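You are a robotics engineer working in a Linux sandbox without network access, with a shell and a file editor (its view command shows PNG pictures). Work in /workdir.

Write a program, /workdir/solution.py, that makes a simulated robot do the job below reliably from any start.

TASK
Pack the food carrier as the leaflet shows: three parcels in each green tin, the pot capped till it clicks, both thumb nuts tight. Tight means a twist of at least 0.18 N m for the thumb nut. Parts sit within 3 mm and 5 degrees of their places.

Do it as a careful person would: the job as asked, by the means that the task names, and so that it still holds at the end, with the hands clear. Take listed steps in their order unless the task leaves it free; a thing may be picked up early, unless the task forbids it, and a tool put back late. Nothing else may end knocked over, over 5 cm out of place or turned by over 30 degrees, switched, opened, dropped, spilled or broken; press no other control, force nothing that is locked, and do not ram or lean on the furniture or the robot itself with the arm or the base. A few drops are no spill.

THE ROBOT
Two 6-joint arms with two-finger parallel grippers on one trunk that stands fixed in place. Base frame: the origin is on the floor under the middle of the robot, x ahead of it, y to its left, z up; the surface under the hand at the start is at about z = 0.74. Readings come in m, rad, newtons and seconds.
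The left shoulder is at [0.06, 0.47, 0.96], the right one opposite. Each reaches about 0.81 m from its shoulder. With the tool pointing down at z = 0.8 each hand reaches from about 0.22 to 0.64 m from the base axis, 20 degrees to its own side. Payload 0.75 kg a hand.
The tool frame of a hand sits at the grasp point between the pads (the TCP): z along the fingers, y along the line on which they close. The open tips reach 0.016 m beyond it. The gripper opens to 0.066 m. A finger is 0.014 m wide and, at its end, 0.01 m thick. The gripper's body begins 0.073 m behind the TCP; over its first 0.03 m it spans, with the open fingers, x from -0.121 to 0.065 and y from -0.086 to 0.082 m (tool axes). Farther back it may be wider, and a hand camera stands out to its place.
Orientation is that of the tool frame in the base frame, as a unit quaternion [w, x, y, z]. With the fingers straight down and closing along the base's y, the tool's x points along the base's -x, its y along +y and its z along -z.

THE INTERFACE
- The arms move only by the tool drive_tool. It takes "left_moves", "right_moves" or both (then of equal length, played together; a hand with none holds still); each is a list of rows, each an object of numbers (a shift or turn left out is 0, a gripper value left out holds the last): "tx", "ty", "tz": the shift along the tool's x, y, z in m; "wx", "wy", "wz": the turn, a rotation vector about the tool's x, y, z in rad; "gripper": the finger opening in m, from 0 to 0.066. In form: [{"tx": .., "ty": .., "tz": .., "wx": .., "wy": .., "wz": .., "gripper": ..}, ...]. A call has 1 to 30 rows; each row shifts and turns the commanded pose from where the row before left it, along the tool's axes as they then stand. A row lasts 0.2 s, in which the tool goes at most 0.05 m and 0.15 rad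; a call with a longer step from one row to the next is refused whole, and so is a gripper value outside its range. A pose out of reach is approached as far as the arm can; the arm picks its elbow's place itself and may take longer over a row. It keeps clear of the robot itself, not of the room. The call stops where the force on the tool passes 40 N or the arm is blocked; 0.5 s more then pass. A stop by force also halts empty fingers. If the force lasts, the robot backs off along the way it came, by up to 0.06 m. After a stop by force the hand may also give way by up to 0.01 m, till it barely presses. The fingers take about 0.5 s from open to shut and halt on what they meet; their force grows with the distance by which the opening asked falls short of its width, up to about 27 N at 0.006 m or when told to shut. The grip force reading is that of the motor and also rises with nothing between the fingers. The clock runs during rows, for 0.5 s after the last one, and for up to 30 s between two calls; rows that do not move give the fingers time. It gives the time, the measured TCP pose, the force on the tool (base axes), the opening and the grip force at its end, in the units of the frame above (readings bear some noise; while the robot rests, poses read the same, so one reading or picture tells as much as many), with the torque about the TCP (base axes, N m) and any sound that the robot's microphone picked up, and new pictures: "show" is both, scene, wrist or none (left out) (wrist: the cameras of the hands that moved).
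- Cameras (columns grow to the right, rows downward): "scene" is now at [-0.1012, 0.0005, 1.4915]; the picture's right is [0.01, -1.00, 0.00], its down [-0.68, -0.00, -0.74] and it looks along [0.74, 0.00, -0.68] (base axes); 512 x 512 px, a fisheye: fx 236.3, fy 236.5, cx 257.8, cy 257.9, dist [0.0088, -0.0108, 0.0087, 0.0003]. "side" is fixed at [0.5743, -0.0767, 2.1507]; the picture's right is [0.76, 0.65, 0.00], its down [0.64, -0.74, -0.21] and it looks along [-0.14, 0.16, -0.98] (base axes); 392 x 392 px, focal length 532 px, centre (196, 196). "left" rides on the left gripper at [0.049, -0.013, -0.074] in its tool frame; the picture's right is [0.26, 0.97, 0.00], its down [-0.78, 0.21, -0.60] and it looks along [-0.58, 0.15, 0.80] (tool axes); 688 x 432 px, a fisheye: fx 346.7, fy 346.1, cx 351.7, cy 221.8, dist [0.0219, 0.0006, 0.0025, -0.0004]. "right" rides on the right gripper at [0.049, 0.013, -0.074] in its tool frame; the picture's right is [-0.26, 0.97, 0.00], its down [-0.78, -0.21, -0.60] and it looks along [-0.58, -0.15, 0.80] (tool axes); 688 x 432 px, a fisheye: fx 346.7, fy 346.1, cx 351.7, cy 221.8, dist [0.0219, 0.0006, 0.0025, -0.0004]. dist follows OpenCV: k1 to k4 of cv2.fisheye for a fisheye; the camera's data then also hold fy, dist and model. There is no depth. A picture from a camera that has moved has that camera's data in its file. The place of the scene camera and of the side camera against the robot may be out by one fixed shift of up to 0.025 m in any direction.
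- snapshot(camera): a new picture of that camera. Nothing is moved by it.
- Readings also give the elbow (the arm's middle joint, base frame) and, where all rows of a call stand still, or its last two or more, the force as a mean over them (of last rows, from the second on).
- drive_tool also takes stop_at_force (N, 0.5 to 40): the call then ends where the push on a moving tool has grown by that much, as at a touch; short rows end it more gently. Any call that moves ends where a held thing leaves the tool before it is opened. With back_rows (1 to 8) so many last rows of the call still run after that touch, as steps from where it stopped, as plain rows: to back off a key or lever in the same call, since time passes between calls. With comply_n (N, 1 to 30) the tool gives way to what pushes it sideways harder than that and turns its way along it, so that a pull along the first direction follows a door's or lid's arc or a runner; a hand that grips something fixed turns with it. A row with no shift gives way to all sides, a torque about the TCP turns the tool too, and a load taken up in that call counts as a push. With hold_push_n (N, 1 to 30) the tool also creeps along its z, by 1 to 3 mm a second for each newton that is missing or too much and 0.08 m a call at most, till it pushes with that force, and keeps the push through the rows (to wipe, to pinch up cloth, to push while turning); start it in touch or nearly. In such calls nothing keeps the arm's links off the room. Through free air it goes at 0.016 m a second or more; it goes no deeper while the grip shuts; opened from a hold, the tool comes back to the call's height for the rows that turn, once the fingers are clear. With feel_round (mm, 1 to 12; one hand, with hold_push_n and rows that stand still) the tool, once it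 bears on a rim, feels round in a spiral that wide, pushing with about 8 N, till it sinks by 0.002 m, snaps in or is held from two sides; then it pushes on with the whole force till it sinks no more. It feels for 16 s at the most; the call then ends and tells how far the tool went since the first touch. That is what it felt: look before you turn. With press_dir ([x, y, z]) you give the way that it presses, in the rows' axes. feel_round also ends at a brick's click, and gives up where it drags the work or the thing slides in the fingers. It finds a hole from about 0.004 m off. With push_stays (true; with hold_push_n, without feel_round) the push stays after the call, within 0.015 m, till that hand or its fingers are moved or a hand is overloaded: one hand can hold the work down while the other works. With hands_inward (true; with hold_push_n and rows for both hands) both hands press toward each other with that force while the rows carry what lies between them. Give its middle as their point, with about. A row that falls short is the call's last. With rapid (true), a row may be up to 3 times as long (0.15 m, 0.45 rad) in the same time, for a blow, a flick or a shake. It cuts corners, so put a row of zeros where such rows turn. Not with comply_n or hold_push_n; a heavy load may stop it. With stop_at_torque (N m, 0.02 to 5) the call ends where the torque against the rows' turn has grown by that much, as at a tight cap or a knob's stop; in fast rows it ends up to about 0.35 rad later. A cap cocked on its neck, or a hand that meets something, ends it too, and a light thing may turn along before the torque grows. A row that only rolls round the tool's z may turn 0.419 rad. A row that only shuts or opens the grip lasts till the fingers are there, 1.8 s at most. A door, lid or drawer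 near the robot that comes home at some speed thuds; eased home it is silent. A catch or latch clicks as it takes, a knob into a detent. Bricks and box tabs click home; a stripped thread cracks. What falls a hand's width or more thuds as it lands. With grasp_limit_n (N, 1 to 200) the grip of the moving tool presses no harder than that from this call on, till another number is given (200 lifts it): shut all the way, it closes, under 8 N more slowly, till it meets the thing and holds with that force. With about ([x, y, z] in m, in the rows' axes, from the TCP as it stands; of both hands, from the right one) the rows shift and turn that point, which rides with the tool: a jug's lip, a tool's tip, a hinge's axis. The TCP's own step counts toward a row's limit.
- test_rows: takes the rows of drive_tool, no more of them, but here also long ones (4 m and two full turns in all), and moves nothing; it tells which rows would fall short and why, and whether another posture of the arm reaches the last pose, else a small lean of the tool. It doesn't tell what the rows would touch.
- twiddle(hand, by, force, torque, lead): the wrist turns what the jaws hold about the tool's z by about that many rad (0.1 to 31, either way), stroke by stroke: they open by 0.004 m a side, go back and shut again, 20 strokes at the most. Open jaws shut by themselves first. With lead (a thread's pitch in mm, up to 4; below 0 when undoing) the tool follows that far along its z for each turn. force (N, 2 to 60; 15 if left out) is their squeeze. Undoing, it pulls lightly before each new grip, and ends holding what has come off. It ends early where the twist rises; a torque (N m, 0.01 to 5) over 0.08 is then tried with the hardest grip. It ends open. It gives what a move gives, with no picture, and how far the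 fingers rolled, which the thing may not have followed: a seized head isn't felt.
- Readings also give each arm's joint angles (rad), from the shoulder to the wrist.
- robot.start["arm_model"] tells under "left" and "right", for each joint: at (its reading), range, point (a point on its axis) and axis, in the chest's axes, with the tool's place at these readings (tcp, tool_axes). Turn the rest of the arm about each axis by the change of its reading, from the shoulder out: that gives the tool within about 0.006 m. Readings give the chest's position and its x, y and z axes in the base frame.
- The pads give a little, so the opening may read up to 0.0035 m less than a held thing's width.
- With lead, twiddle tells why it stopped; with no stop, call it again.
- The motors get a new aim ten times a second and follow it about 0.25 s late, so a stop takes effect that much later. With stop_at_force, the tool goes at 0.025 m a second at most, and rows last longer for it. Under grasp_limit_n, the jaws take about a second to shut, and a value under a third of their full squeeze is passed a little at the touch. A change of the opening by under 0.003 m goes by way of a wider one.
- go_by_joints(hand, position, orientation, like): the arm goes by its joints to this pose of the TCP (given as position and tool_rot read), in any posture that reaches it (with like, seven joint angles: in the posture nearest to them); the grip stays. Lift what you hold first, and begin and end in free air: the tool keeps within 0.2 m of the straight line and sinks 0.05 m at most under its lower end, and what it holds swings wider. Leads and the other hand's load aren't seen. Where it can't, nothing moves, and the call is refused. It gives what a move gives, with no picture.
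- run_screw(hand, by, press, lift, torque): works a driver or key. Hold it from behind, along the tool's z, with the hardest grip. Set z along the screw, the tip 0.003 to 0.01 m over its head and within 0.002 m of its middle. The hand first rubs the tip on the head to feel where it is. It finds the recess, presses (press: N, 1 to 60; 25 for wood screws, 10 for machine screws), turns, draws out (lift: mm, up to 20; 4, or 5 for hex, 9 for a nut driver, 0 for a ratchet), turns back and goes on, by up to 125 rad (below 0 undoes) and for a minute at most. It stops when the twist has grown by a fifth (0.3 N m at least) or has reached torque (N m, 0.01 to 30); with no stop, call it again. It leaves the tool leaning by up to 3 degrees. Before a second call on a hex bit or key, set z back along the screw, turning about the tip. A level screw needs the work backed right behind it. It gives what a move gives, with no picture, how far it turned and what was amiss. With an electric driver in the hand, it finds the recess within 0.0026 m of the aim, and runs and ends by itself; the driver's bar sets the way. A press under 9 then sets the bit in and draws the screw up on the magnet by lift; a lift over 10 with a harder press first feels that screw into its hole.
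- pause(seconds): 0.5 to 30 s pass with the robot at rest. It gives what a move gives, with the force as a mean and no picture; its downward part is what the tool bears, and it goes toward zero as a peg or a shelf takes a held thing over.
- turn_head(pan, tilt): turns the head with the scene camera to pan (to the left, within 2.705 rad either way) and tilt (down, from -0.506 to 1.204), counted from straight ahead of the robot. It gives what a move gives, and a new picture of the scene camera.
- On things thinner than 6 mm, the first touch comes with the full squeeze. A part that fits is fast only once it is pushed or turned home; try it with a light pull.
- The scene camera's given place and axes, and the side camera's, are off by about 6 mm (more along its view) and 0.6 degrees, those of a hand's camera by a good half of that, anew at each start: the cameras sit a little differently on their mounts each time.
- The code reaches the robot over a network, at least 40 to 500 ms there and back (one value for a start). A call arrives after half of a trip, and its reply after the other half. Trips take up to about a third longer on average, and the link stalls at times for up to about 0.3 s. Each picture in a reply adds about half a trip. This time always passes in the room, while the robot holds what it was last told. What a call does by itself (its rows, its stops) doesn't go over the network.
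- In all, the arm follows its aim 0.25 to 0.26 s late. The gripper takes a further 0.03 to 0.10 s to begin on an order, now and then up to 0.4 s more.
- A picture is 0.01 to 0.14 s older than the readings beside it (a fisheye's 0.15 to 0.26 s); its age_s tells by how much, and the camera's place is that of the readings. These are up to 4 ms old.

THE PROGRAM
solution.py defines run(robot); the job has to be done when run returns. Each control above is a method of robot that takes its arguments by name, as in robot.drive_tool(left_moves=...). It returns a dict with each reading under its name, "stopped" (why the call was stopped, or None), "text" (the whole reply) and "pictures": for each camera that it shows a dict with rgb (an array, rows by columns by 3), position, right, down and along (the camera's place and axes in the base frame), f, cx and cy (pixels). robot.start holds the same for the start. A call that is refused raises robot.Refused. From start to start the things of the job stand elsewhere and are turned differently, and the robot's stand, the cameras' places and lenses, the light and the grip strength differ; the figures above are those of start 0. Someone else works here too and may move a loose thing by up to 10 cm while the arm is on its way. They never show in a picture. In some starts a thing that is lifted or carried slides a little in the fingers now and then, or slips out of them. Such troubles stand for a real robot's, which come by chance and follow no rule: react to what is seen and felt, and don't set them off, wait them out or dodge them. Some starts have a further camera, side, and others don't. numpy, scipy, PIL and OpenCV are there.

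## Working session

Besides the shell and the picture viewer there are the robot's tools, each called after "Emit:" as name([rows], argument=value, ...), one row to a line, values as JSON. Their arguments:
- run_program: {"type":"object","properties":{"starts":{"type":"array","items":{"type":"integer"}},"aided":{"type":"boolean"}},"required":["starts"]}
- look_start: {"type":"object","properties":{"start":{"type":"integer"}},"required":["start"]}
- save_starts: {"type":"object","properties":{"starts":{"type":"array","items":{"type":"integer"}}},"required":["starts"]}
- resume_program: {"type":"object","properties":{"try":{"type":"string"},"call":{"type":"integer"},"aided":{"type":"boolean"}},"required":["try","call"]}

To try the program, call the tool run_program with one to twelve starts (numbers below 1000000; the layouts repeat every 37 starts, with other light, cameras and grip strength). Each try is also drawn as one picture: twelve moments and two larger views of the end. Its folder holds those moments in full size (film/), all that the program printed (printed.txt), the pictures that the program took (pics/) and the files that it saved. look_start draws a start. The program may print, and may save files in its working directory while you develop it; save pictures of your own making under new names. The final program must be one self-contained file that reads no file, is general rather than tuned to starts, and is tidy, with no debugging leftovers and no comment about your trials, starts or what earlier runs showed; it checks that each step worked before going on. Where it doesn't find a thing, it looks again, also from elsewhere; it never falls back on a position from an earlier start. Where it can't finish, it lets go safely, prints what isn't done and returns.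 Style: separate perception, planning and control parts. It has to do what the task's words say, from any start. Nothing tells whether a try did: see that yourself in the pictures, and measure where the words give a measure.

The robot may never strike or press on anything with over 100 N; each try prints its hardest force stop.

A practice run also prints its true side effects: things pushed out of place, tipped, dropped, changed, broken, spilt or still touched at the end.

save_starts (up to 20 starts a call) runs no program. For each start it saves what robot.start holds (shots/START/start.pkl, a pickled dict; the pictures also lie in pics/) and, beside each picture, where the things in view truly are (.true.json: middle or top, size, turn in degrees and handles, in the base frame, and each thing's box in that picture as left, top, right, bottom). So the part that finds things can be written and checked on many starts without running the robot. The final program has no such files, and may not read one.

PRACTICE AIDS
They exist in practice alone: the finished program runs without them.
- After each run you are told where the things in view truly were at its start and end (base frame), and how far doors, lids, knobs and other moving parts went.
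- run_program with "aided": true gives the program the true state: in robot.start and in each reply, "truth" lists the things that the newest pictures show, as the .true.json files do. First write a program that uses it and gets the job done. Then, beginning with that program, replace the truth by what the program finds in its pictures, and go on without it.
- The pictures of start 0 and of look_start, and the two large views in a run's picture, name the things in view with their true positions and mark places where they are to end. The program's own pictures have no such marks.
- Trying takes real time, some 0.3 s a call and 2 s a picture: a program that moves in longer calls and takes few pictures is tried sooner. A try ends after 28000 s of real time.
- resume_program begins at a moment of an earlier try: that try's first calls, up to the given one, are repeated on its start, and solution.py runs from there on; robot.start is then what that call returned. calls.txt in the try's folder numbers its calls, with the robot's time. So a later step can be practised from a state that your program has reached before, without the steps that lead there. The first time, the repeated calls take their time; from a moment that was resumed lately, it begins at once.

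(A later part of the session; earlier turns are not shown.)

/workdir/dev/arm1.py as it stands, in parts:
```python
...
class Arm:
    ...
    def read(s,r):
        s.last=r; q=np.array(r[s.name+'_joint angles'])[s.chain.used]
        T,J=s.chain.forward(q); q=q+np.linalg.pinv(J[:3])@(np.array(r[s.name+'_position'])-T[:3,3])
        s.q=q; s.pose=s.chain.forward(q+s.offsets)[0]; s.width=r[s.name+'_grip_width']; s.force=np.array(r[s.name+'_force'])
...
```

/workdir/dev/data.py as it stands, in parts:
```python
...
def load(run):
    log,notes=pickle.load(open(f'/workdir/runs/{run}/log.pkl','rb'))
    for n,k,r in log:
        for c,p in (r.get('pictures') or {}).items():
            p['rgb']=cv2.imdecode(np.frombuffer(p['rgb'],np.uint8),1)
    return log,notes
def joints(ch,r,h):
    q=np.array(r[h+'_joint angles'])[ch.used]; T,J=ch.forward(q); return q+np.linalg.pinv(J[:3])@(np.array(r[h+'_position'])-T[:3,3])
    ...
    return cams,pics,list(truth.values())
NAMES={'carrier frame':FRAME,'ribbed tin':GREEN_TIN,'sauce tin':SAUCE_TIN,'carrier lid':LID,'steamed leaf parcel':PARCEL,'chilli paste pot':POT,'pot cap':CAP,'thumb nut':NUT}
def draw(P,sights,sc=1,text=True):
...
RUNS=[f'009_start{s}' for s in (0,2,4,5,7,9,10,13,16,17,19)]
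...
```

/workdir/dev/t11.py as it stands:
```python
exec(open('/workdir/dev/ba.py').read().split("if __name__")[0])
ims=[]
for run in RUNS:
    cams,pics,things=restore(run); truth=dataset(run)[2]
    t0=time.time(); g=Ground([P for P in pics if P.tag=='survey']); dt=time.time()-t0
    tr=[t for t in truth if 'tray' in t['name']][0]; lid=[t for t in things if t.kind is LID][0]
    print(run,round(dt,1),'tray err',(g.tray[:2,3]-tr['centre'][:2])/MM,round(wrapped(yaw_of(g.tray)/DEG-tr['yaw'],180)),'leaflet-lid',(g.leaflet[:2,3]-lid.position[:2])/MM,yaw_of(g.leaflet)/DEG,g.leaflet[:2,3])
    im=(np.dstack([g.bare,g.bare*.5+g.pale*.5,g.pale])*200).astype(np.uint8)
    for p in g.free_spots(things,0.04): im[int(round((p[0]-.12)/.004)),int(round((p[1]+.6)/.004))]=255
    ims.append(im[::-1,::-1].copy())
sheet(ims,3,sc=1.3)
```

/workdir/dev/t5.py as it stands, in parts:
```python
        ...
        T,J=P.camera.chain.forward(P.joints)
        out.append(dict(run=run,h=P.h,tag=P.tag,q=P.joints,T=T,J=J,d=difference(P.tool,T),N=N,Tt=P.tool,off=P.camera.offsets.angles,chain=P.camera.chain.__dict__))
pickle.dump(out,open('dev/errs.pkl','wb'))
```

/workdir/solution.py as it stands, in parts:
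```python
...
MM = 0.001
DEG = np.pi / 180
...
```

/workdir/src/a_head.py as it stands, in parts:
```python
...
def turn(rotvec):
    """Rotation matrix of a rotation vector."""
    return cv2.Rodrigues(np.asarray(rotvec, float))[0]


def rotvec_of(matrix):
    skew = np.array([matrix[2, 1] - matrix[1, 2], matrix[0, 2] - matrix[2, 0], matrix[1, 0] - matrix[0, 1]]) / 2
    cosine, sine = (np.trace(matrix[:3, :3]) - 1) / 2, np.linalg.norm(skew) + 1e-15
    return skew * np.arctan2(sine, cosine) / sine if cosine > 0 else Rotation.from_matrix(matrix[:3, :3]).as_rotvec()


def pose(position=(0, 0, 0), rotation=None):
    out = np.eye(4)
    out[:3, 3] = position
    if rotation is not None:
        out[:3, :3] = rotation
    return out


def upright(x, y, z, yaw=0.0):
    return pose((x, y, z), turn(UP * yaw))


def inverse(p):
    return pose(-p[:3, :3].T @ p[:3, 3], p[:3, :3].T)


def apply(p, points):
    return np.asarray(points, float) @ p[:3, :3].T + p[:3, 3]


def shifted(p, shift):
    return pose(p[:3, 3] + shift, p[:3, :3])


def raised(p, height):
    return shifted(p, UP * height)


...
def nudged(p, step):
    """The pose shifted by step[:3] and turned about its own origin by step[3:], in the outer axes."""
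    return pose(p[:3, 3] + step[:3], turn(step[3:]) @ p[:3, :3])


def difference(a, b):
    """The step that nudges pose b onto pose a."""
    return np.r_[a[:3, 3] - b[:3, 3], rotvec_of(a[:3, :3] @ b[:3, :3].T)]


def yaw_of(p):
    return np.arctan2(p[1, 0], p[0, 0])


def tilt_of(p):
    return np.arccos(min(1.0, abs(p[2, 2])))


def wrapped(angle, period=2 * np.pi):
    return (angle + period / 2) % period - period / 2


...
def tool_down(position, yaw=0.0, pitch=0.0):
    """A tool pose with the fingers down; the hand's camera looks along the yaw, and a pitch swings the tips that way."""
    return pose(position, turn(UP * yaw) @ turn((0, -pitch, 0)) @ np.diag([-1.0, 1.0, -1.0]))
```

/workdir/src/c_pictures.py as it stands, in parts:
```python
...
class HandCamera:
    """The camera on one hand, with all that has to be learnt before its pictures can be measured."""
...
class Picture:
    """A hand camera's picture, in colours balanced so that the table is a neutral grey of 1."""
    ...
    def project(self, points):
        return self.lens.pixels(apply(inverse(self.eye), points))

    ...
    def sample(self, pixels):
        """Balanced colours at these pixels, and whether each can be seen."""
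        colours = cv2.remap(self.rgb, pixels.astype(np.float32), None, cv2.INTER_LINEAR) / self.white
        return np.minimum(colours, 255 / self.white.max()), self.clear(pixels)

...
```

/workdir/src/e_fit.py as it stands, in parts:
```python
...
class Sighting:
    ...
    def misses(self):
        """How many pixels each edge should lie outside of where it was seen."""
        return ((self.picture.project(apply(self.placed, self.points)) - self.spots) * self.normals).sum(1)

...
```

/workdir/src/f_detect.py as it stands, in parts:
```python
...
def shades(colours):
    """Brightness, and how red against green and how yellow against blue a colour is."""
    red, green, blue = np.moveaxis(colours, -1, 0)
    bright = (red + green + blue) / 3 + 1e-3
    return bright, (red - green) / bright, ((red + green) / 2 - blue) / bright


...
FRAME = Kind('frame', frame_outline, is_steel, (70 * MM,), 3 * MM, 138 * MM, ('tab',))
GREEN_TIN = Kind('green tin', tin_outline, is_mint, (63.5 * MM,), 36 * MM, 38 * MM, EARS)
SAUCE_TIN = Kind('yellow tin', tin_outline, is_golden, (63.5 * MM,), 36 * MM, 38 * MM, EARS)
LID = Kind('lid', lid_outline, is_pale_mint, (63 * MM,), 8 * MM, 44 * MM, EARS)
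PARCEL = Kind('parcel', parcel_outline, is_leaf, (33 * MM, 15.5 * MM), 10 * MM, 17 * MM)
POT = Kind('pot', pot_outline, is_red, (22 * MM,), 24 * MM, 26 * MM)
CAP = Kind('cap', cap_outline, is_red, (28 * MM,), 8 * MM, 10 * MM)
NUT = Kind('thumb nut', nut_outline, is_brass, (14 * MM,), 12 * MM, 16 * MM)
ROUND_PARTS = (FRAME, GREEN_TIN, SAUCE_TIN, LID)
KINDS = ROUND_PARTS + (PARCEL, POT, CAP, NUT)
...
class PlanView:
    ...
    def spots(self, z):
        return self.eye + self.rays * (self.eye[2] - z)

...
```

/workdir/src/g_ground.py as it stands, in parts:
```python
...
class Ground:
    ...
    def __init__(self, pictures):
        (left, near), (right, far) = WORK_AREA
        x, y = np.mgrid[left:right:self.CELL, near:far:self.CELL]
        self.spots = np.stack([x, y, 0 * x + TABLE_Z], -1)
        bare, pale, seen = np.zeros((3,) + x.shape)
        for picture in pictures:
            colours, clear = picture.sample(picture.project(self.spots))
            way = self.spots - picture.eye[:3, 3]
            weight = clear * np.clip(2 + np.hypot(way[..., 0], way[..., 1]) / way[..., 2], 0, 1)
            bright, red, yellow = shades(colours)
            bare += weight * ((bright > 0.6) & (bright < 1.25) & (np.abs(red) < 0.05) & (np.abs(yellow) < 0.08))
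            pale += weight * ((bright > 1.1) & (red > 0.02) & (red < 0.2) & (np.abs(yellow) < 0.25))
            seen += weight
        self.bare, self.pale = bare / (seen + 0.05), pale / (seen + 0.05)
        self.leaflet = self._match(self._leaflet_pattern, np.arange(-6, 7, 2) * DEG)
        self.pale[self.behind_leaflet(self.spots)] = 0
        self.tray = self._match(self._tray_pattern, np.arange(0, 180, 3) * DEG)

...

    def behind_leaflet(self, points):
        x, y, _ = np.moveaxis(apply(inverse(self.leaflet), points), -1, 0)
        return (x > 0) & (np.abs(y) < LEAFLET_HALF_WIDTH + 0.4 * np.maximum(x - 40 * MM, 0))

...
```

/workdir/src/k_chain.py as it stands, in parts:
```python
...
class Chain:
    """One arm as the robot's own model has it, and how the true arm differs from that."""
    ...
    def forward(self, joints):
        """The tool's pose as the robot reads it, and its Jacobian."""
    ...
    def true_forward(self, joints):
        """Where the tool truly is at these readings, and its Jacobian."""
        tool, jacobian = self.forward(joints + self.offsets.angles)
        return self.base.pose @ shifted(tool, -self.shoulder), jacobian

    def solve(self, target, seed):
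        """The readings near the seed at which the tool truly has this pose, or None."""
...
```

View /workdir/v/a.png

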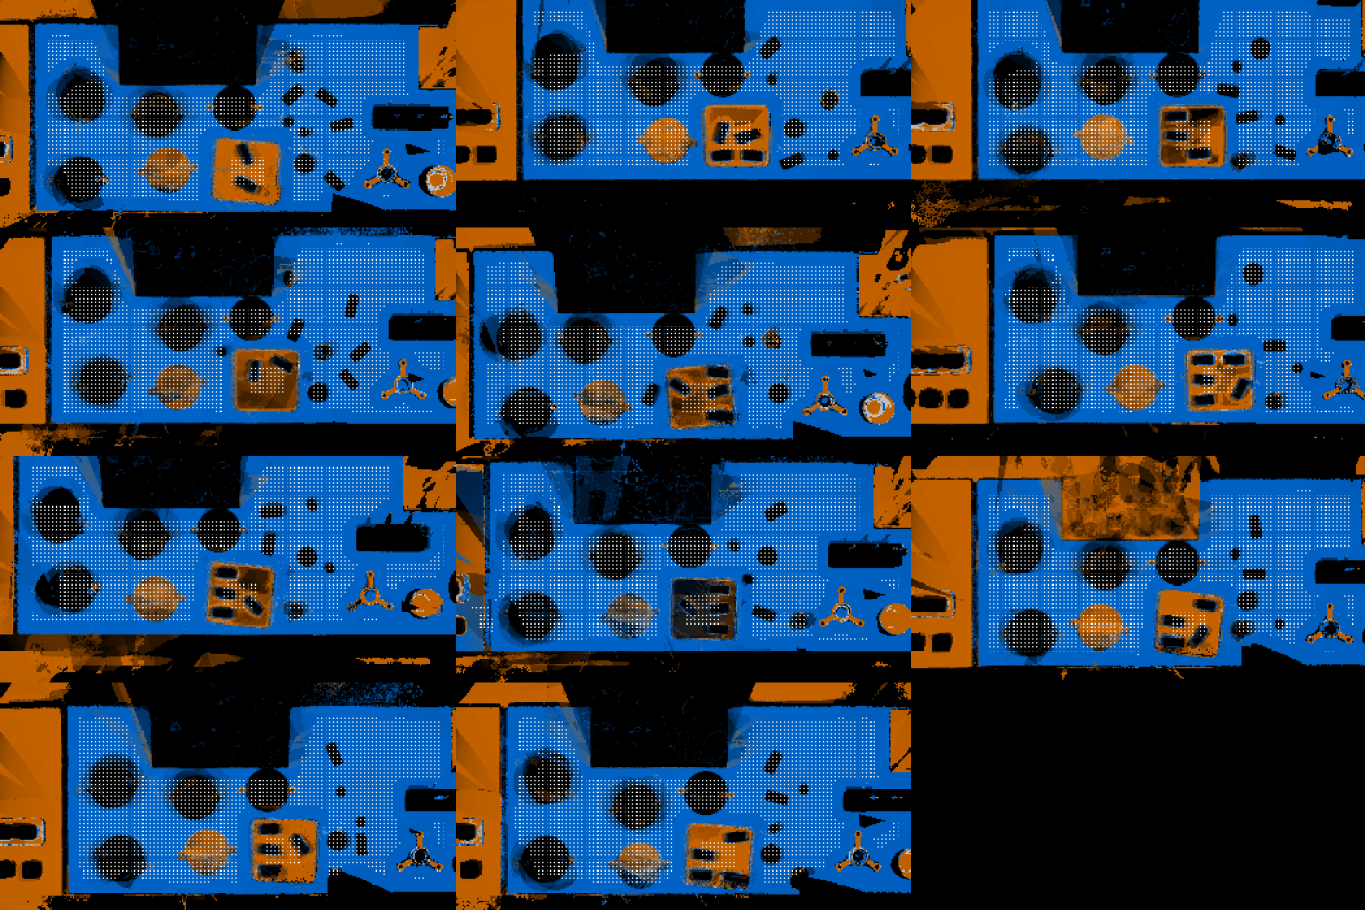

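```bash
cd /workdir; export OMP_NUM_THREADS=1 OPENBLAS_NUM_THREADS=1
python3 - <<'E'
s=open('src/g_ground.py').read()
a=s.index("        bare, pale, seen"); b=s.index("    def behind_leaflet")
s=s[:a]+'''        bare, seen = np.zeros((2,) + x.shape)
        for picture in pictures:
            colours, clear = picture.sample(picture.project(self.spots))
            way = self.spots - picture.eye[:3, 3]
            weight = clear * np.clip(2 + np.hypot(way[..., 0], way[..., 1]) / way[..., 2], 0, 1)
            bright, red, yellow = shades(colours)
            bare += weight * ((bright > 0.6) & (bright < min(1.25, 245 / picture.white.max())) & (np.abs(red) < 0.05) & (np.abs(yellow) < 0.08))
            seen += weight
        self.bare = bare / (seen + 0.05)
        self.leaflet = self._match(self._leaflet_pattern, np.arange(-6, 7, 2) * DEG)
        self.tray = self._match(self._tray_pattern, np.arange(0, 180, 3) * DEG)

    @staticmethod
    def _leaflet_pattern(x, y):
        beside = np.abs(y) - LEAFLET_HALF_WIDTH
        before = (x < 0) & (x > -16 * MM) & (beside < 0)
        flanks = (x > 0) & (x < 40 * MM) & (beside > 0) & (beside < 24 * MM)
        return (x > 0) & (x < 40 * MM) & (beside < 0), before / before.sum() + flanks / flanks.sum()

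    @staticmethod
    def _tray_pattern(x, y):
        outside = np.maximum(np.abs(x) - TRAY_HALF_SIZE[0], np.abs(y) - TRAY_HALF_SIZE[1])
        return (outside < 0) & (outside > -20 * MM), (outside > 0) & (outside < 12 * MM)

    def _match(self, pattern, yaws):
        """The pose at which a pattern's inside is covered and its outside is bare."""
        x, y = np.mgrid[-60:61, -60:61] * -self.CELL
        best = (-np.inf, None)
        for yaw in yaws:
            inside, outside = pattern(x * np.cos(yaw) + y * np.sin(yaw), y * np.cos(yaw) - x * np.sin(yaw))
            score = fftconvolve(self.bare, outside / outside.sum() - inside / inside.sum(), 'same')
            if score.max() > best[0]:
                best = (score.max(), upright(*self.spots.reshape(-1, 3)[score.argmax()], yaw))
        self.scores = getattr(self, 'scores', []) + [round(float(best[0]), 2)]  #dev
        return best[1]

'''+s[b:]
open('src/g_ground.py','w').write(s)
E
sed -i 's/np.dstack(\[g.bare,g.bare\*.5+g.pale\*.5,g.pale\])/np.dstack([g.bare,g.bare*.5,0*g.bare])/; s/print(run,round(dt,1),/print(run,g.scores,/' dev/t11.py; python3 dev/t11.py
```

```text
009_start0 [0.74, 0.66] tray err [-1. -3.] 5 leaflet-lid [ 69.96 145.23] 0.0 [0.56 0.22]
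009_start2 [0.7, 0.73] tray err [1. 2.] 0 leaflet-lid [ 69.55 149.41] 0.0 [0.66 0.12]
009_start4 [0.76, 0.79] tray err [ 1. -2.] 0 leaflet-lid [ 69.7  145.32] 0.0 [0.66 0.12]
009_start5 [0.72, 0.75] tray err [-1. -0.] 0 leaflet-lid [ 67.94 147.15] 0.0 [0.6  0.17]
009_start7 [0.69, 0.66] tray err [-3.  0.] -5 leaflet-lid [ 69.67 147.45] 0.0 [0.56 0.27]
009_start9 [0.77, 0.58] tray err [ 3. -3.] -1 leaflet-lid [ 67.54 147.15] 0.0 [0.6  0.07]
009_start10 [0.68, 0.71] tray err [0. 1.] 1 leaflet-lid [ 70.16 147.37] 0.0 [0.66 0.27]
009_start13 [0.72, 0.78] tray err [-2. -2.] 1 leaflet-lid [ 68.07 145.33] 0.0 [0.6  0.22]
009_start16 [0.72, 0.62] tray err [-1. -2.] -3 leaflet-lid [ 69.95 145.11] 0.0 [0.56 0.12]
009_start17 [0.74, 0.71] tray err [-4. -1.] 1 leaflet-lid [ 70.05 144.98] 0.0 [0.56 0.12]
009_start19 [0.84, 0.64] tray err [-2. -0.] -1 leaflet-lid [ 79.08 146.93] 0.0 [0.56 0.17]
```

```bash
cd /workdir; export OMP_NUM_THREADS=1 OPENBLAS_NUM_THREADS=1
cat > dev/t12.py <<'E'
exec(open('/workdir/dev/data.py').read())
KEYS=('tx','ty','tz','wx','wy','wz')
def errors(run):
    log,notes=load(run); st=log[0][2]; out=[]
    for h in ('left','right'):
        ch=Chain(st['arm_model'][h],pose((0,0,0.96))); q=joints(ch,st,h); C=ch.forward(q)[0]; aim=q.copy(); hist=[aim]
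        for n,k,r in log[1:]:
            if n!='drive_tool' or h+'_moves' not in k: continue
            for row in k[h+'_moves']:
                v=[row.get(x,0) for x in KEYS]; C=C@pose(v[:3],turn(v[3:])); aim=ch.solve(C,aim); hist.append(aim)
            if r['stopped']: break
            # play state with a 1 degree band
            H=np.array(hist); z=H[0].copy()
            for a in H: z=np.clip(z,a-1*DEG,a+1*DEG)
            out.append((h,aim,joints(ch,r,h)-aim,(aim-z)/DEG))
    return out
if __name__=='__main__':
  for run in RUNS[:6]:
    E=errors(run)
    for h in ('left','right'):
        A=np.array([e[1] for e in E if e[0]==h]); D=np.array([e[2] for e in E if e[0]==h])/DEG; Z=np.array([e[3] for e in E if e[0]==h]); txt=''
        for j in range(6):
            p,m=D[Z[:,j]>.99,j],D[Z[:,j]<-.99,j]
            txt+=f' | {p.mean() if len(p) else 9:5.2f}±{p.std() if len(p) else 9:.2f} {m.mean() if len(m) else 9:5.2f}±{m.std() if len(m) else 9:.2f}'
        print(run[4:],h[0],txt)
E
python3 dev/t12.py
```

```text
start0 l  |  0.10±0.15  0.15±0.14 | -0.48±0.19  0.70±0.31 | -0.46±0.42  0.63±0.22 | -0.05±0.43 -0.13±0.39 | -0.33±0.13  0.21±0.28 |  0.00±0.22  0.30±0.22
start0 r  | -0.18±0.15 -0.14±0.02 | -0.71±0.12  0.16±0.08 | -0.14±0.23  0.84±0.15 |  0.22±0.00  0.71±0.10 | -0.34±0.13  0.14±0.25 | -0.33±0.28 -0.10±0.07
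start2 l  | -0.06±0.18 -0.13±0.22 | -0.31±0.18  0.90±0.22 | -0.33±0.42  0.44±0.43 |  0.55±0.43  0.52±0.25 | -0.22±0.31  0.14±0.34 | -0.44±0.38  0.06±0.37
start2 r  | -0.14±0.10  0.07±0.07 | -0.58±0.19  0.65±0.27 | -0.28±0.10  0.32±0.21 | -0.19±0.31  0.27±0.10 | -0.09±0.26  0.37±0.18 | -0.04±0.09  0.16±0.16
start4 l  | -0.10±0.18  0.02±0.17 | -0.40±0.25  0.85±0.30 | -0.21±0.19  0.51±0.37 |  0.40±0.49  0.37±0.30 | -0.20±0.21  0.13±0.18 | -0.47±0.47  0.11±0.24
start4 r  | -0.23±0.17 -0.01±0.19 | -0.13±0.47  0.87±0.41 | -0.40±0.19  0.05±1.03 |  0.12±0.11  0.74±0.13 |  0.25±0.79  0.30±0.25 | -0.44±0.25 -0.01±0.11
start5 l  | -0.07±0.09 -0.03±0.15 | -0.30±0.21  0.85±0.33 | -0.49±0.22  0.47±0.38 |  0.25±0.43  0.21±0.36 | -0.24±0.24  0.20±0.20 | -0.26±0.28  0.16±0.24
start5 r  | -0.17±0.15 -0.03±0.19 | -0.55±0.28  0.25±0.08 |  0.05±0.26  0.61±0.37 |  0.22±0.00  0.44±0.15 | -0.53±0.09 -0.10±0.28 | -0.18±0.25 -0.06±0.12
start7 l  |  0.06±0.12  0.22±0.11 | -0.15±0.31  0.52±0.33 | -0.42±0.33  0.47±0.24 | -0.25±0.30 -0.23±0.22 | -0.25±0.23  0.39±0.29 | -0.02±0.33  0.45±0.25
start7 r  | -0.03±0.15  0.23±0.29 |  0.28±0.35  0.66±0.19 | -0.44±0.35  0.46±0.25 | -0.54±0.00 -0.61±0.19 | -0.35±0.11  0.34±0.28 |  0.16±0.20  0.33±0.13
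start9 l  | -0.16±0.18 -0.18±0.18 | -0.16±0.31  0.95±0.32 | -0.37±0.20  0.45±0.44 |  0.58±0.47  0.61±0.26 | -0.13±0.21  0.14±0.18 | -0.40±0.33 -0.07±0.22
start9 r  | -0.15±0.13 -0.03±0.14 | -0.40±0.21  0.88±0.40 | -0.35±0.26  0.65±0.33 | -0.25±0.29  0.53±0.12 | -0.38±0.17  0.16±0.18 | -0.51±0.37  0.07±0.27
```

```bash
cd /workdir; export OMP_NUM_THREADS=1 OPENBLAS_NUM_THREADS=1
cat > src/m_arm.py <<'E'


# ======================================================================================
# Control: moving an arm
# ======================================================================================

class Trouble(Exception):
    """A step did not go as planned."""


class Arm:
    """Moves one arm along true poses of its tool, and keeps what it last reported."""

    ROW_KEYS = ('tx', 'ty', 'tz', 'wx', 'wy', 'wz')
    ROW_SHIFT, ROW_TURN, MOST_ROWS = 28 * MM, 0.09, 30
    # Each joint trails its aim by about this much, so the aim is set ahead by it.
    FRICTION = np.array([0.05, 0.45, 0.35, 0.1, 0.2, 0.15]) * DEG

    def __init__(self, robot, name):
        start = robot.start
        self.robot, self.name = robot, name
        chest = pose(start['chest position'], Rotation.from_matrix(np.array(start['chest axes']).T).as_matrix())
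        self.chain = Chain(start['arm_model'][name], chest)
        self._read(start)
        self.camera = HandCamera(self.chain, start['pictures'][name], self.joints)
        self.aim, self.lead = self.joints, np.zeros(6)

    def _read(self, reply):
        joints = np.array(reply[f'{self.name}_joint angles'])[self.chain.used]
        tool, jacobian = self.chain.forward(joints)
        self.joints = joints + np.linalg.pinv(jacobian[:3]) @ (reply[f'{self.name}_position'] - tool[:3, 3])
        self.opening, self.stopped, self.text = reply[f'{self.name}_grip_width'], reply.get('stopped'), reply.get('text', '')
        self.force = np.array(reply[f'{self.name}_force'])  #dev

    @property
    def pose(self):
        return self.chain.true_forward(self.joints)[0]

    @property
    def aimed(self):
        return self.chain.true_forward(self.aim)[0]

    def rebase(self):
        """From now on, moves are counted from where the tool has got to."""
        self.aim = self.joints

    def _spaced(self, leg, pace):
        """The poses of a leg, one a row, with a gentle start and stop."""
        steps = [difference(b, a) for a, b in zip(leg, leg[1:])]
        way = np.r_[0, np.cumsum([max(np.linalg.norm(step[:3]) / self.ROW_SHIFT, np.linalg.norm(step[3:]) / self.ROW_TURN, 1e-6) for step in steps])]
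        shares = np.linspace(0, 1, int(np.ceil(way[-1] / pace)) + 1)[1:]
        places = np.interp(way[-1] * shares * (0.3 + 0.7 * shares * (3 - 2 * shares)), way, np.arange(len(leg)))
        return [nudged(leg[k], steps[k] * (place - k)) for place in places for k in [min(int(place), len(steps) - 1)]]

    def _rows(self, legs, pace):
        """The rows for these legs, each a list of poses, and the aim and lead that they leave."""
        rows, aim, lead, tool = [], self.aim, self.lead, self.aimed
        command = self.chain.forward(aim + lead * self.FRICTION)[0]
        for leg in legs:
            for tool in self._spaced([tool, *leg], pace):
                joints = self.chain.solve(tool, aim)
                if joints is None or np.abs(joints - aim).max() > 0.45 * max(pace, 1):
                    raise Trouble(f'the {self.name} arm has no smooth way there')
                aim, lead = joints, np.clip(lead + (joints - aim) / (0.05 * DEG), -1, 1)
                step = inverse(command) @ self.chain.forward(aim + lead * self.FRICTION)[0]
                command = command @ step
                rows.append(dict(zip(self.ROW_KEYS, map(float, np.r_[step[:3, 3], rotvec_of(step)]))))
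        return rows, aim, lead

    def reaches(self, *legs):
        """Whether the robot says that it can follow these legs."""
        try:
            rows = self._rows(legs, 1.0)[0]
            rows = self._rows(legs, max(1.0, len(rows) / (self.MOST_ROWS - 2 * len(legs))))[0]
        except Trouble:
            return False
        reply = self.robot.test_rows(**{f'{self.name}_moves': rows})
        note('test', reply['text'][:200] if 'every row is in reach' not in reply['text'] else 'ok')  #dev
        return 'every row is in reach' in reply['text']

    def _drive(self, rows, **options):
        for first in range(0, len(rows), self.MOST_ROWS):
            self._read(self.robot.drive_tool(**{f'{self.name}_moves': rows[first:first + self.MOST_ROWS]}, **options))
            note_move(self)  #dev
            if self.stopped:
                self.rebase()
                break

    def follow(self, *legs, pace=1.0, opening=None, **options):
        rows, self.aim, self.lead = self._rows(legs, pace)
        if opening is not None:
            rows[0]['gripper'] = opening
        self._drive(rows + [{}], **options)

    def move(self, *goals, **options):
        self.follow(*([goal] for goal in goals), **options)

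    def grip(self, opening, **options):
        self._drive([{'gripper': opening}, {}], **options)

    def look(self):
        rgb = self.robot.snapshot(camera=self.name)['pictures'][self.name]['rgb']
        picture = Picture(self.camera, rgb, self.joints, self.opening)
        note_picture(picture)  #dev
        return picture
E
cat > dev/hooks.py <<'E'

# ---- development hooks
import pickle, io, base64, zlib, time, traceback
np.set_printoptions(precision=1,suppress=True,linewidth=220)
class Dev: robot=None; lines=[]; pictures=[]; base=0; saves={}; t0=0
class Logged:
    def __init__(s,robot): s._r=robot; s.start=robot.start; s.Refused=robot.Refused; s.log=[('start',{},robot.start)]
    def __getattr__(s,name):
        f=getattr(s._r,name)
        def g(**kw):
            r=f(**kw); s.log.append((name,kw,{k:v for k,v in r.items() if k!='pictures'})); return r
        return g
def calls(): return Dev.base+len(Dev.robot.log)-1 if Dev.robot else 0
def note(*a): Dev.lines.append(f'{calls():3d} '+' '.join(f'{x:.2f}' if isinstance(x,float) else str(x) for x in a))
def md(d): return np.asarray(d)/([MM]*3+[DEG]*3)
def note_move(a):
    t=Dev.robot.log[-1][2]; extra=[k+'='+str(v) for k,v in t.items() if 'sound' in k and v]
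    note(' ',a.name[0],'p',a.pose[:3,3]*1e3,'e',md(difference(a.pose,a.aimed)),'F',a.force,'w',a.opening*1e3,a.stopped or '',*extra)
def note_picture(p): p.i=calls(); p.marks=[]; Dev.pictures.append(p)
def note_fit(*sightings):
    for s in sightings:
        if hasattr(s.picture,'marks'): s.picture.marks.append((s.picture.project(apply(s.placed,s.points)),(s.weights>0.25)&(np.abs(s.misses())<1.5),s.visible))
def truth_of(kind,near):
    names={'carrier frame':FRAME,'ribbed tin':GREEN_TIN,'sauce tin':SAUCE_TIN,'carrier lid':LID,'steamed leaf parcel':PARCEL,'chilli paste pot':POT,'pot cap':CAP,'thumb nut':NUT}
    T=[r['truth'] for n,k,r in Dev.robot.log if r.get('truth')]
    c=[t for t in (T[-1] if T else []) if names.get(t['name']) is kind and np.linalg.norm(np.subtract(t['centre'],near))<0.09]
    return min(c,key=lambda t:np.linalg.norm(np.subtract(t['centre'],near))) if c else None
def note_thing(tag,th,*more):
    c=apply(th.pose,(0,0,th.kind.height/2)); t=truth_of(th.kind,c)
    e='' if t is None else f"err {(c-t['centre'])*1e3} yaw {wrapped(yaw_of(th.pose)/DEG-t['yaw'],180):.1f} truetilt {t['tilt']}"
    note(tag,th.kind.name,th.position*1e3,f'yaw {yaw_of(th.pose)/DEG:.1f} tilt {tilt_of(th.pose)/DEG:.1f}',e,*more)
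class Saver(pickle.Pickler):
    def persistent_id(s,o):
        if isinstance(o,type) and globals().get(o.__name__) is o and o.__module__==Dev.__module__: return ('g',o.__name__)
        if isinstance(o,Kind): return ('k',o.name)
        if isinstance(o,Logged): return ('r','')
        if isinstance(o,Picture): return ('n','')
    def reducer_override(s,o):
        if type(o).__module__==Dev.__module__ and not isinstance(o,type) and hasattr(o,'__dict__'): return object.__new__,(type(o),),o.__dict__
        return NotImplemented
class Loader(pickle.Unpickler):
    def persistent_load(s,p): return {'g':lambda:globals()[p[1]],'k':lambda:[k for k in KINDS if k.name==p[1]][0],'r':lambda:Dev.robot,'n':lambda:None}[p[0]]()
def frozen(o):
    b=io.BytesIO(); Saver(b).dump(o); return b.getvalue()
def thawed(b): return Loader(io.BytesIO(b)).load()
def checkpoint(name,job):
    Dev.saves[calls()]=(name,frozen(job)); note('== checkpoint',name,'t',Dev.robot.log[-1][2].get('time_s',''),'cpu',time.process_time()-Dev.t0)
def dump():
    open('notes.txt','w').write('\n'.join(Dev.lines)+'\n')
    pics=[dict(i=p.i,h='left' if p.camera.chain.shoulder[1]>0 else 'right',jpg=cv2.imencode('.png',p.rgb)[1].tobytes(),joints=p.joints,opening=p.opening,marks=p.marks,white=p.white) for p in Dev.pictures]
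    pickle.dump(dict(pics=pics,saves=Dev.saves,log=[(n,k,{a:b for a,b in r.items() if a!='pictures'}) for n,k,r in Dev.robot.log],base=Dev.base),open('log.pkl','wb'))
real_run=globals().get('run')
def run(robot):
    Dev.robot=Logged(robot); Dev.t0=time.process_time()
    try: (globals().get('body') or real_run)(Dev.robot)
    except Exception: note(traceback.format_exc()); print(traceback.format_exc()[-600:])
    finally: dump()
E
cat > dev/x3.py <<'E'
def body(robot):
    L=Arm(robot,'left'); base=Arm.FRICTION.copy()
    for spot in ((0.30,0.28,0.93),(0.44,0.10,0.90)):
        for scale in (0,0.7,1.0,1.3):
            L.FRICTION=base*scale
            G=tool_down(spot,-20*DEG); L.move(raised(G,0.04)); L.move(G); L.rebase(); L.move(raised(G,0.03),G); L.rebase(); G=L.pose; E=[]
            for d in ((0,0,3),(0,0,8),(0,0,20),(0,0,40),(0,0,35),(0,0,20),(0,0,0),(2,0,0),(-2,0,0),(0,2,0),(0,-2,0),(1,1,0),(0,0,0)):
                T=shifted(G,np.array(d)*MM); L.move(T); E.append(md(difference(L.pose,T)))
            E=np.array(E); print(spot[0],scale,'lat',np.hypot(E[:,0],E[:,1]),'z',np.abs(E[:,2]).max().round(1),'rot',np.abs(E[:,3:]).max().round(1))
E
cat > bx.sh <<'E'
#!/bin/bash
cd /workdir; cat src/a_head.py src/b_dims.py src/k_chain.py src/c_pictures.py src/d_outlines.py src/e_fit.py src/f_detect.py src/g_*.py $(ls src/l_*.py src/m_*.py src/n_*.py 2>/dev/null) dev/hooks.py "$@" > solution.py; python3 -c "import ast;ast.parse(open('/workdir/solution.py').read())"
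E
./bx.sh dev/x3.py
```

```text
(no output)
```

Emit:
run_program(starts=[0,2,4])

```text
start 0: the program ran to its end; ended at 148 s after 128 calls; force stops 0; side effects: none; picture: runs/010_start0/film.png
truly, at the start (base frame, m): carrier frame middle [0.296, 0.281, 0.809], turned -85.0 degrees; ribbed tin middle [0.272, 0.543, 0.759], turned -92.0 degrees; steamed leaf parcel middle [0.254, 0.042, 0.753], turned -117.0 degrees; steamed leaf parcel middle [0.344, 0.043, 0.753], turned 21.0 degrees; steamed leaf parcel middle [0.514, -0.208, 0.749], turned 55.0 degrees; ribbed tin middle [0.51, 0.54, 0.759], turned -168.0 degrees; steamed leaf parcel middle [0.433, -0.254, 0.749], turned -77.0 degrees; steamed leaf parcel middle [0.262, -0.232, 0.749], turned -134.0 degrees; steamed leaf parcel middle [0.523, -0.105, 0.749], turned 131.0 degrees; sauce tin middle [0.464, 0.313, 0.759], turned -90.0 degrees; chilli paste pot middle [0.617, -0.115, 0.753], turned -65.0 degrees; carrier lid middle [0.486, 0.075, 0.762], turned -90.0 degrees; pot cap middle [0.315, -0.14, 0.745], turned -17.0 degrees; thumb nut middle [0.412, -0.138, 0.748], turned 94.0 degrees; thumb nut middle [0.442, -0.092, 0.748], turned -108.0 degrees; parcel tray middle [0.293, 0.043, 0.745], turned -95.0 degrees
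truly, at the end (base frame, m): carrier frame middle [0.296, 0.281, 0.809], turned -85.0 degrees; ribbed tin middle [0.272, 0.543, 0.759], turned -92.0 degrees; steamed leaf parcel middle [0.254, 0.042, 0.753], turned -117.0 degrees; steamed leaf parcel middle [0.344, 0.043, 0.753], turned 21.0 degrees; steamed leaf parcel middle [0.514, -0.208, 0.749], turned 55.0 degrees; ribbed tin middle [0.51, 0.54, 0.759], turned -168.0 degrees; steamed leaf parcel middle [0.433, -0.254, 0.749], turned -77.0 degrees; steamed leaf parcel middle [0.262, -0.232, 0.749], turned -134.0 degrees; steamed leaf parcel middle [0.523, -0.105, 0.749], turned 131.0 degrees; sauce tin middle [0.464, 0.313, 0.759], turned -90.0 degrees; chilli paste pot middle [0.617, -0.115, 0.753], turned -65.0 degrees; carrier lid middle [0.486, 0.075, 0.762], turned -90.0 degrees; pot cap middle [0.315, -0.14, 0.745], turned -17.0 degrees; thumb nut middle [0.412, -0.138, 0.748], turned 94.0 degrees; thumb nut middle [0.442, -0.092, 0.748], turned -108.0 degrees; parcel tray middle [0.293, 0.043, 0.745], turned -95.0 degrees
0.3 0 lat [0.6 2.5 2.4 1.2 0.6 1.  1.3 2.9 1.1 1.4 4.1 2.5 2.2] z 8.4 rot 1.1
0.3 0.7 lat [1.2 0.7 0.9 0.8 0.9 0.7 0.5 0.3 2.3 0.6 1.3 0.2 1.3] z 3.4 rot 0.6
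0.3 1.0 lat [0.2 1.2 0.5 0.9 0.7 1.6 1.2 1.3 1.  0.8 0.4 1.9 1.2] z 2.3 rot 0.5
0.3 1.3 lat [1.3 1.6 0.4 0.6 1.4 2.8 1.7 2.4 1.9 1.9 1.9 1.6 2.3] z 1.3 rot 0.4
0.44 0 lat [0.5 2.3 2.4 1.6 0.4 0.9 0.8 1.6 3.  0.7 3.9 0.8 1.8] z 15.3 rot 1.1
0.44 0.7 lat [0.8 1.8 2.2 1.8 0.3 0.6 0.8 1.2 1.8 0.5 2.4 0.9 1. ] z 12.2 rot 0.8
0.44 1.0 lat [1.  0.8 0.7 0.7 1.3 0.7 1.3 1.5 0.9 1.2 2.8 1.3 2.2] z 6.8 rot 0.7
0.44 1.3 lat [0.4 0.6 1.  0.6 0.6 0.3 0.5 0.4 0.8 0.7 1.1 0.5 1.2] z 6.1 rot 0.7

start 2: the program ran to its end; ended at 139 s after 128 calls; force stops 0; side effects: none; picture: runs/010_start2/film.png
truly, at the start (base frame, m): carrier frame middle [0.384, 0.146, 0.809], turned -94.0 degrees; ribbed tin middle [0.396, 0.463, 0.759], turned -93.0 degrees; steamed leaf parcel middle [0.339, -0.023, 0.753], turned -87.0 degrees; steamed leaf parcel middle [0.323, -0.237, 0.749], turned -67.0 degrees; steamed leaf parcel middle [0.408, -0.025, 0.753], turned -17.0 degrees; ribbed tin middle [0.608, 0.484, 0.759], turned 110.0 degrees; steamed leaf parcel middle [0.339, -0.117, 0.753], turned -93.0 degrees; steamed leaf parcel middle [0.395, -0.098, 0.753], turned -74.0 degrees; steamed leaf parcel middle [0.666, -0.173, 0.749], turned -49.0 degrees; sauce tin middle [0.559, 0.183, 0.759], turned 86.0 degrees; chilli paste pot middle [0.504, -0.348, 0.753], turned 112.0 degrees; carrier lid middle [0.586, -0.025, 0.762], turned -90.0 degrees; pot cap middle [0.423, -0.245, 0.745], turned -64.0 degrees; thumb nut middle [0.569, -0.177, 0.748], turned -85.0 degrees; thumb nut middle [0.339, -0.362, 0.748], turned -35.0 degrees; parcel tray middle [0.399, -0.07, 0.745], turned -90.0 degrees
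truly, at the end (base frame, m): carrier frame middle [0.384, 0.146, 0.809], turned -94.0 degrees; ribbed tin middle [0.396, 0.463, 0.759], turned -93.0 degrees; steamed leaf parcel middle [0.339, -0.023, 0.753], turned -87.0 degrees; steamed leaf parcel middle [0.323, -0.237, 0.749], turned -67.0 degrees; steamed leaf parcel middle [0.408, -0.025, 0.753], turned -17.0 degrees; ribbed tin middle [0.608, 0.484, 0.759], turned 110.0 degrees; steamed leaf parcel middle [0.339, -0.117, 0.753], turned -93.0 degrees; steamed leaf parcel middle [0.395, -0.098, 0.753], turned -74.0 degrees; steamed leaf parcel middle [0.666, -0.173, 0.749], turned -49.0 degrees; sauce tin middle [0.559, 0.183, 0.759], turned 86.0 degrees; chilli paste pot middle [0.504, -0.348, 0.753], turned 112.0 degrees; carrier lid middle [0.586, -0.025, 0.762], turned -90.0 degrees; pot cap middle [0.423, -0.245, 0.745], turned -64.0 degrees; thumb nut middle [0.569, -0.177, 0.748], turned -85.0 degrees; thumb nut middle [0.339, -0.362, 0.748], turned -35.0 degrees; parcel tray middle [0.399, -0.07, 0.745], turned -90.0 degrees
0.3 0 lat [1.2 4.1 3.5 3.8 1.6 0.9 0.9 2.9 0.7 1.4 3.8 3.  2.5] z 9.5 rot 1.2
0.3 0.7 lat [1.  1.2 1.4 1.5 0.9 1.8 1.7 3.1 1.  3.1 2.  2.8 1.4] z 3.9 rot 0.6
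0.3 1.0 lat [0.6 0.1 0.7 0.3 1.2 0.8 0.7 0.8 2.2 1.2 1.5 0.7 1.2] z 2.0 rot 0.3
0.3 1.3 lat [0.2 0.8 0.4 0.8 0.9 0.9 1.  1.  2.1 1.6 1.3 1.3 0.7] z 1.6 rot 0.4
0.44 0 lat [0.2 2.1 2.9 2.3 0.7 1.  0.2 2.7 1.3 1.6 2.5 1.5 0.6] z 15.0 rot 1.2
0.44 0.7 lat [1.7 2.3 2.4 2.4 1.1 0.5 0.8 2.  1.6 2.4 1.8 2.6 1.3] z 10.3 rot 1.0
0.44 1.0 lat [0.9 1.8 2.1 1.8 1.3 1.3 0.7 2.1 3.6 2.2 3.5 2.2 2.1] z 9.3 rot 0.7
0.44 1.3 lat [0.6 1.6 1.2 1.1 1.6 0.9 1.6 1.7 2.1 2.1 1.7 2.3 2.5] z 6.8 rot 0.4

start 4: the program ran to its end; ended at 135 s after 128 calls; force stops 0; side effects: none; picture: runs/010_start4/film.png
truly, at the start (base frame, m): carrier frame middle [0.396, 0.203, 0.809], turned -98.0 degrees; ribbed tin middle [0.358, 0.432, 0.759], turned -94.0 degrees; steamed leaf parcel middle [0.346, -0.09, 0.753], turned 94.0 degrees; steamed leaf parcel middle [0.399, -0.023, 0.753], turned -94.0 degrees; steamed leaf parcel middle [0.459, -0.023, 0.753], turned -88.0 degrees; ribbed tin middle [0.551, 0.465, 0.759], turned -6.0 degrees; steamed leaf parcel middle [0.536, -0.182, 0.749], turned -102.0 degrees; steamed leaf parcel middle [0.457, -0.238, 0.749], turned -79.0 degrees; steamed leaf parcel middle [0.348, -0.354, 0.749], turned 71.0 degrees; sauce tin middle [0.564, 0.195, 0.759], turned -90.0 degrees; chilli paste pot middle [0.328, -0.216, 0.753], turned -95.0 degrees; carrier lid middle [0.586, -0.025, 0.762], turned -90.0 degrees; pot cap middle [0.664, -0.28, 0.745], turned 171.0 degrees; thumb nut middle [0.607, -0.208, 0.748], turned -89.0 degrees; thumb nut middle [0.447, -0.338, 0.748], turned 70.0 degrees; parcel tray middle [0.399, -0.07, 0.745], turned -90.0 degrees
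truly, at the end (base frame, m): carrier frame middle [0.396, 0.203, 0.809], turned -98.0 degrees; ribbed tin middle [0.358, 0.432, 0.759], turned -94.0 degrees; steamed leaf parcel middle [0.346, -0.09, 0.753], turned 94.0 degrees; steamed leaf parcel middle [0.399, -0.023, 0.753], turned -94.0 degrees; steamed leaf parcel middle [0.459, -0.023, 0.753], turned -88.0 degrees; ribbed tin middle [0.551, 0.465, 0.759], turned -6.0 degrees; steamed leaf parcel middle [0.536, -0.182, 0.749], turned -102.0 degrees; steamed leaf parcel middle [0.457, -0.238, 0.749], turned -79.0 degrees; steamed leaf parcel middle [0.348, -0.354, 0.749], turned 71.0 degrees; sauce tin middle [0.564, 0.195, 0.759], turned -90.0 degrees; chilli paste pot middle [0.328, -0.216, 0.753], turned -95.0 degrees; carrier lid middle [0.586, -0.025, 0.762], turned -90.0 degrees; pot cap middle [0.664, -0.28, 0.745], turned 171.0 degrees; thumb nut middle [0.607, -0.208, 0.748], turned -89.0 degrees; thumb nut middle [0.447, -0.338, 0.748], turned 70.0 degrees; parcel tray middle [0.399, -0.07, 0.745], turned -90.0 degrees
0.3 0 lat [0.7 3.5 4.  2.8 0.7 0.8 1.3 3.2 2.9 1.8 4.5 2.8 3.1] z 9.6 rot 1.0
0.3 0.7 lat [0.8 1.2 1.2 1.7 0.6 0.8 1.1 0.3 0.7 1.1 1.1 0.9 0.7] z 4.1 rot 0.7
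0.3 1.0 lat [0.4 0.5 1.7 1.3 1.4 1.3 1.7 2.6 1.3 2.4 0.2 2.  1.3] z 0.9 rot 0.5
0.3 1.3 lat [1.1 1.2 0.4 0.4 0.5 0.2 0.3 0.9 1.  0.8 1.6 1.6 0.3] z 1.5 rot 0.3
0.44 0 lat [1.4 3.5 2.8 2.8 1.6 2.2 0.4 2.1 2.4 2.  4.  2.2 1.9] z 17.6 rot 1.2
0.44 0.7 lat [0.3 1.5 2.  1.1 0.6 0.9 1.1 2.  3.2 3.3 2.8 1.6 1.6] z 13.4 rot 0.7
0.44 1.0 lat [0.1 0.5 0.2 1.1 0.9 1.9 0.8 1.4 1.6 2.  1.9 1.  1.1] z 7.1 rot 0.6
0.44 1.3 lat [0.6 0.9 1.4 1.3 0.4 1.7 1.8 2.7 2.6 2.5 2.4 1.7 1.9] z 4.5 rot 0.5
```

```bash
cd /workdir; export OMP_NUM_THREADS=1 OPENBLAS_NUM_THREADS=1
cat > dev/t13.py <<'E'
exec(open('/workdir/dev/data.py').read())
KEYS=('tx','ty','tz','wx','wy','wz')
for s in (0,2,4):
    log=pickle.load(open(f'/workdir/runs/010_start{s}/log.pkl','rb'))['log']; st=log[0][2]; h='left'
    ch=Chain(st['arm_model'][h],pose((0,0,0.96))); q=joints(ch,st,h); C=ch.forward(q)[0]; aim=q.copy(); R=[]; last=np.zeros(6); qp=q
    for n,k,r in log[1:]:
        for row in k[h+'_moves']:
            v=[row.get(x,0) for x in KEYS]; C=C@pose(v[:3],turn(v[3:])); aim=ch.solve(C,aim)
        q=joints(ch,r,h); d=(q-qp)/DEG; qp=q; R.append((d,(q-aim)/DEG))
    for part in (R[3:64],R[67:]):
        D=np.array([x[0] for x in part]); E=np.array([x[1] for x in part]); txt=''
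        for j in range(6):
            p,m=E[D[:,j]>.25,j],E[D[:,j]<-.25,j]
            txt+=f' | b {(m.mean()-p.mean())/2:5.2f} ±{np.r_[p-p.mean(),m-m.mean()].std():.2f}' if len(p) and len(m) else ' |      --      '
        print(s,txt)
E
python3 dev/t13.py
```

```text
0  | b  0.07 ±0.14 | b  0.49 ±0.33 | b  0.36 ±0.16 |      --       | b  0.19 ±0.20 | b  0.04 ±0.24
0  | b  0.08 ±0.04 | b  0.82 ±0.17 | b  0.41 ±0.39 |      --       | b  0.19 ±0.27 | b  0.03 ±0.09
2  | b  0.13 ±0.13 | b  0.47 ±0.29 | b  0.43 ±0.18 |      --       | b  0.19 ±0.17 | b  0.12 ±0.26
2  |      --       | b  0.78 ±0.36 | b  0.38 ±0.38 | b  0.06 ±0.01 | b  0.21 ±0.24 | b  0.08 ±0.14
4  | b  0.17 ±0.07 | b  0.39 ±0.28 | b  0.33 ±0.21 | b  0.09 ±0.02 | b  0.11 ±0.18 | b  0.13 ±0.21
4  |      --       | b  0.75 ±0.37 | b  0.25 ±0.38 | b  0.03 ±0.00 | b  0.17 ±0.28 | b  0.04 ±0.09
```

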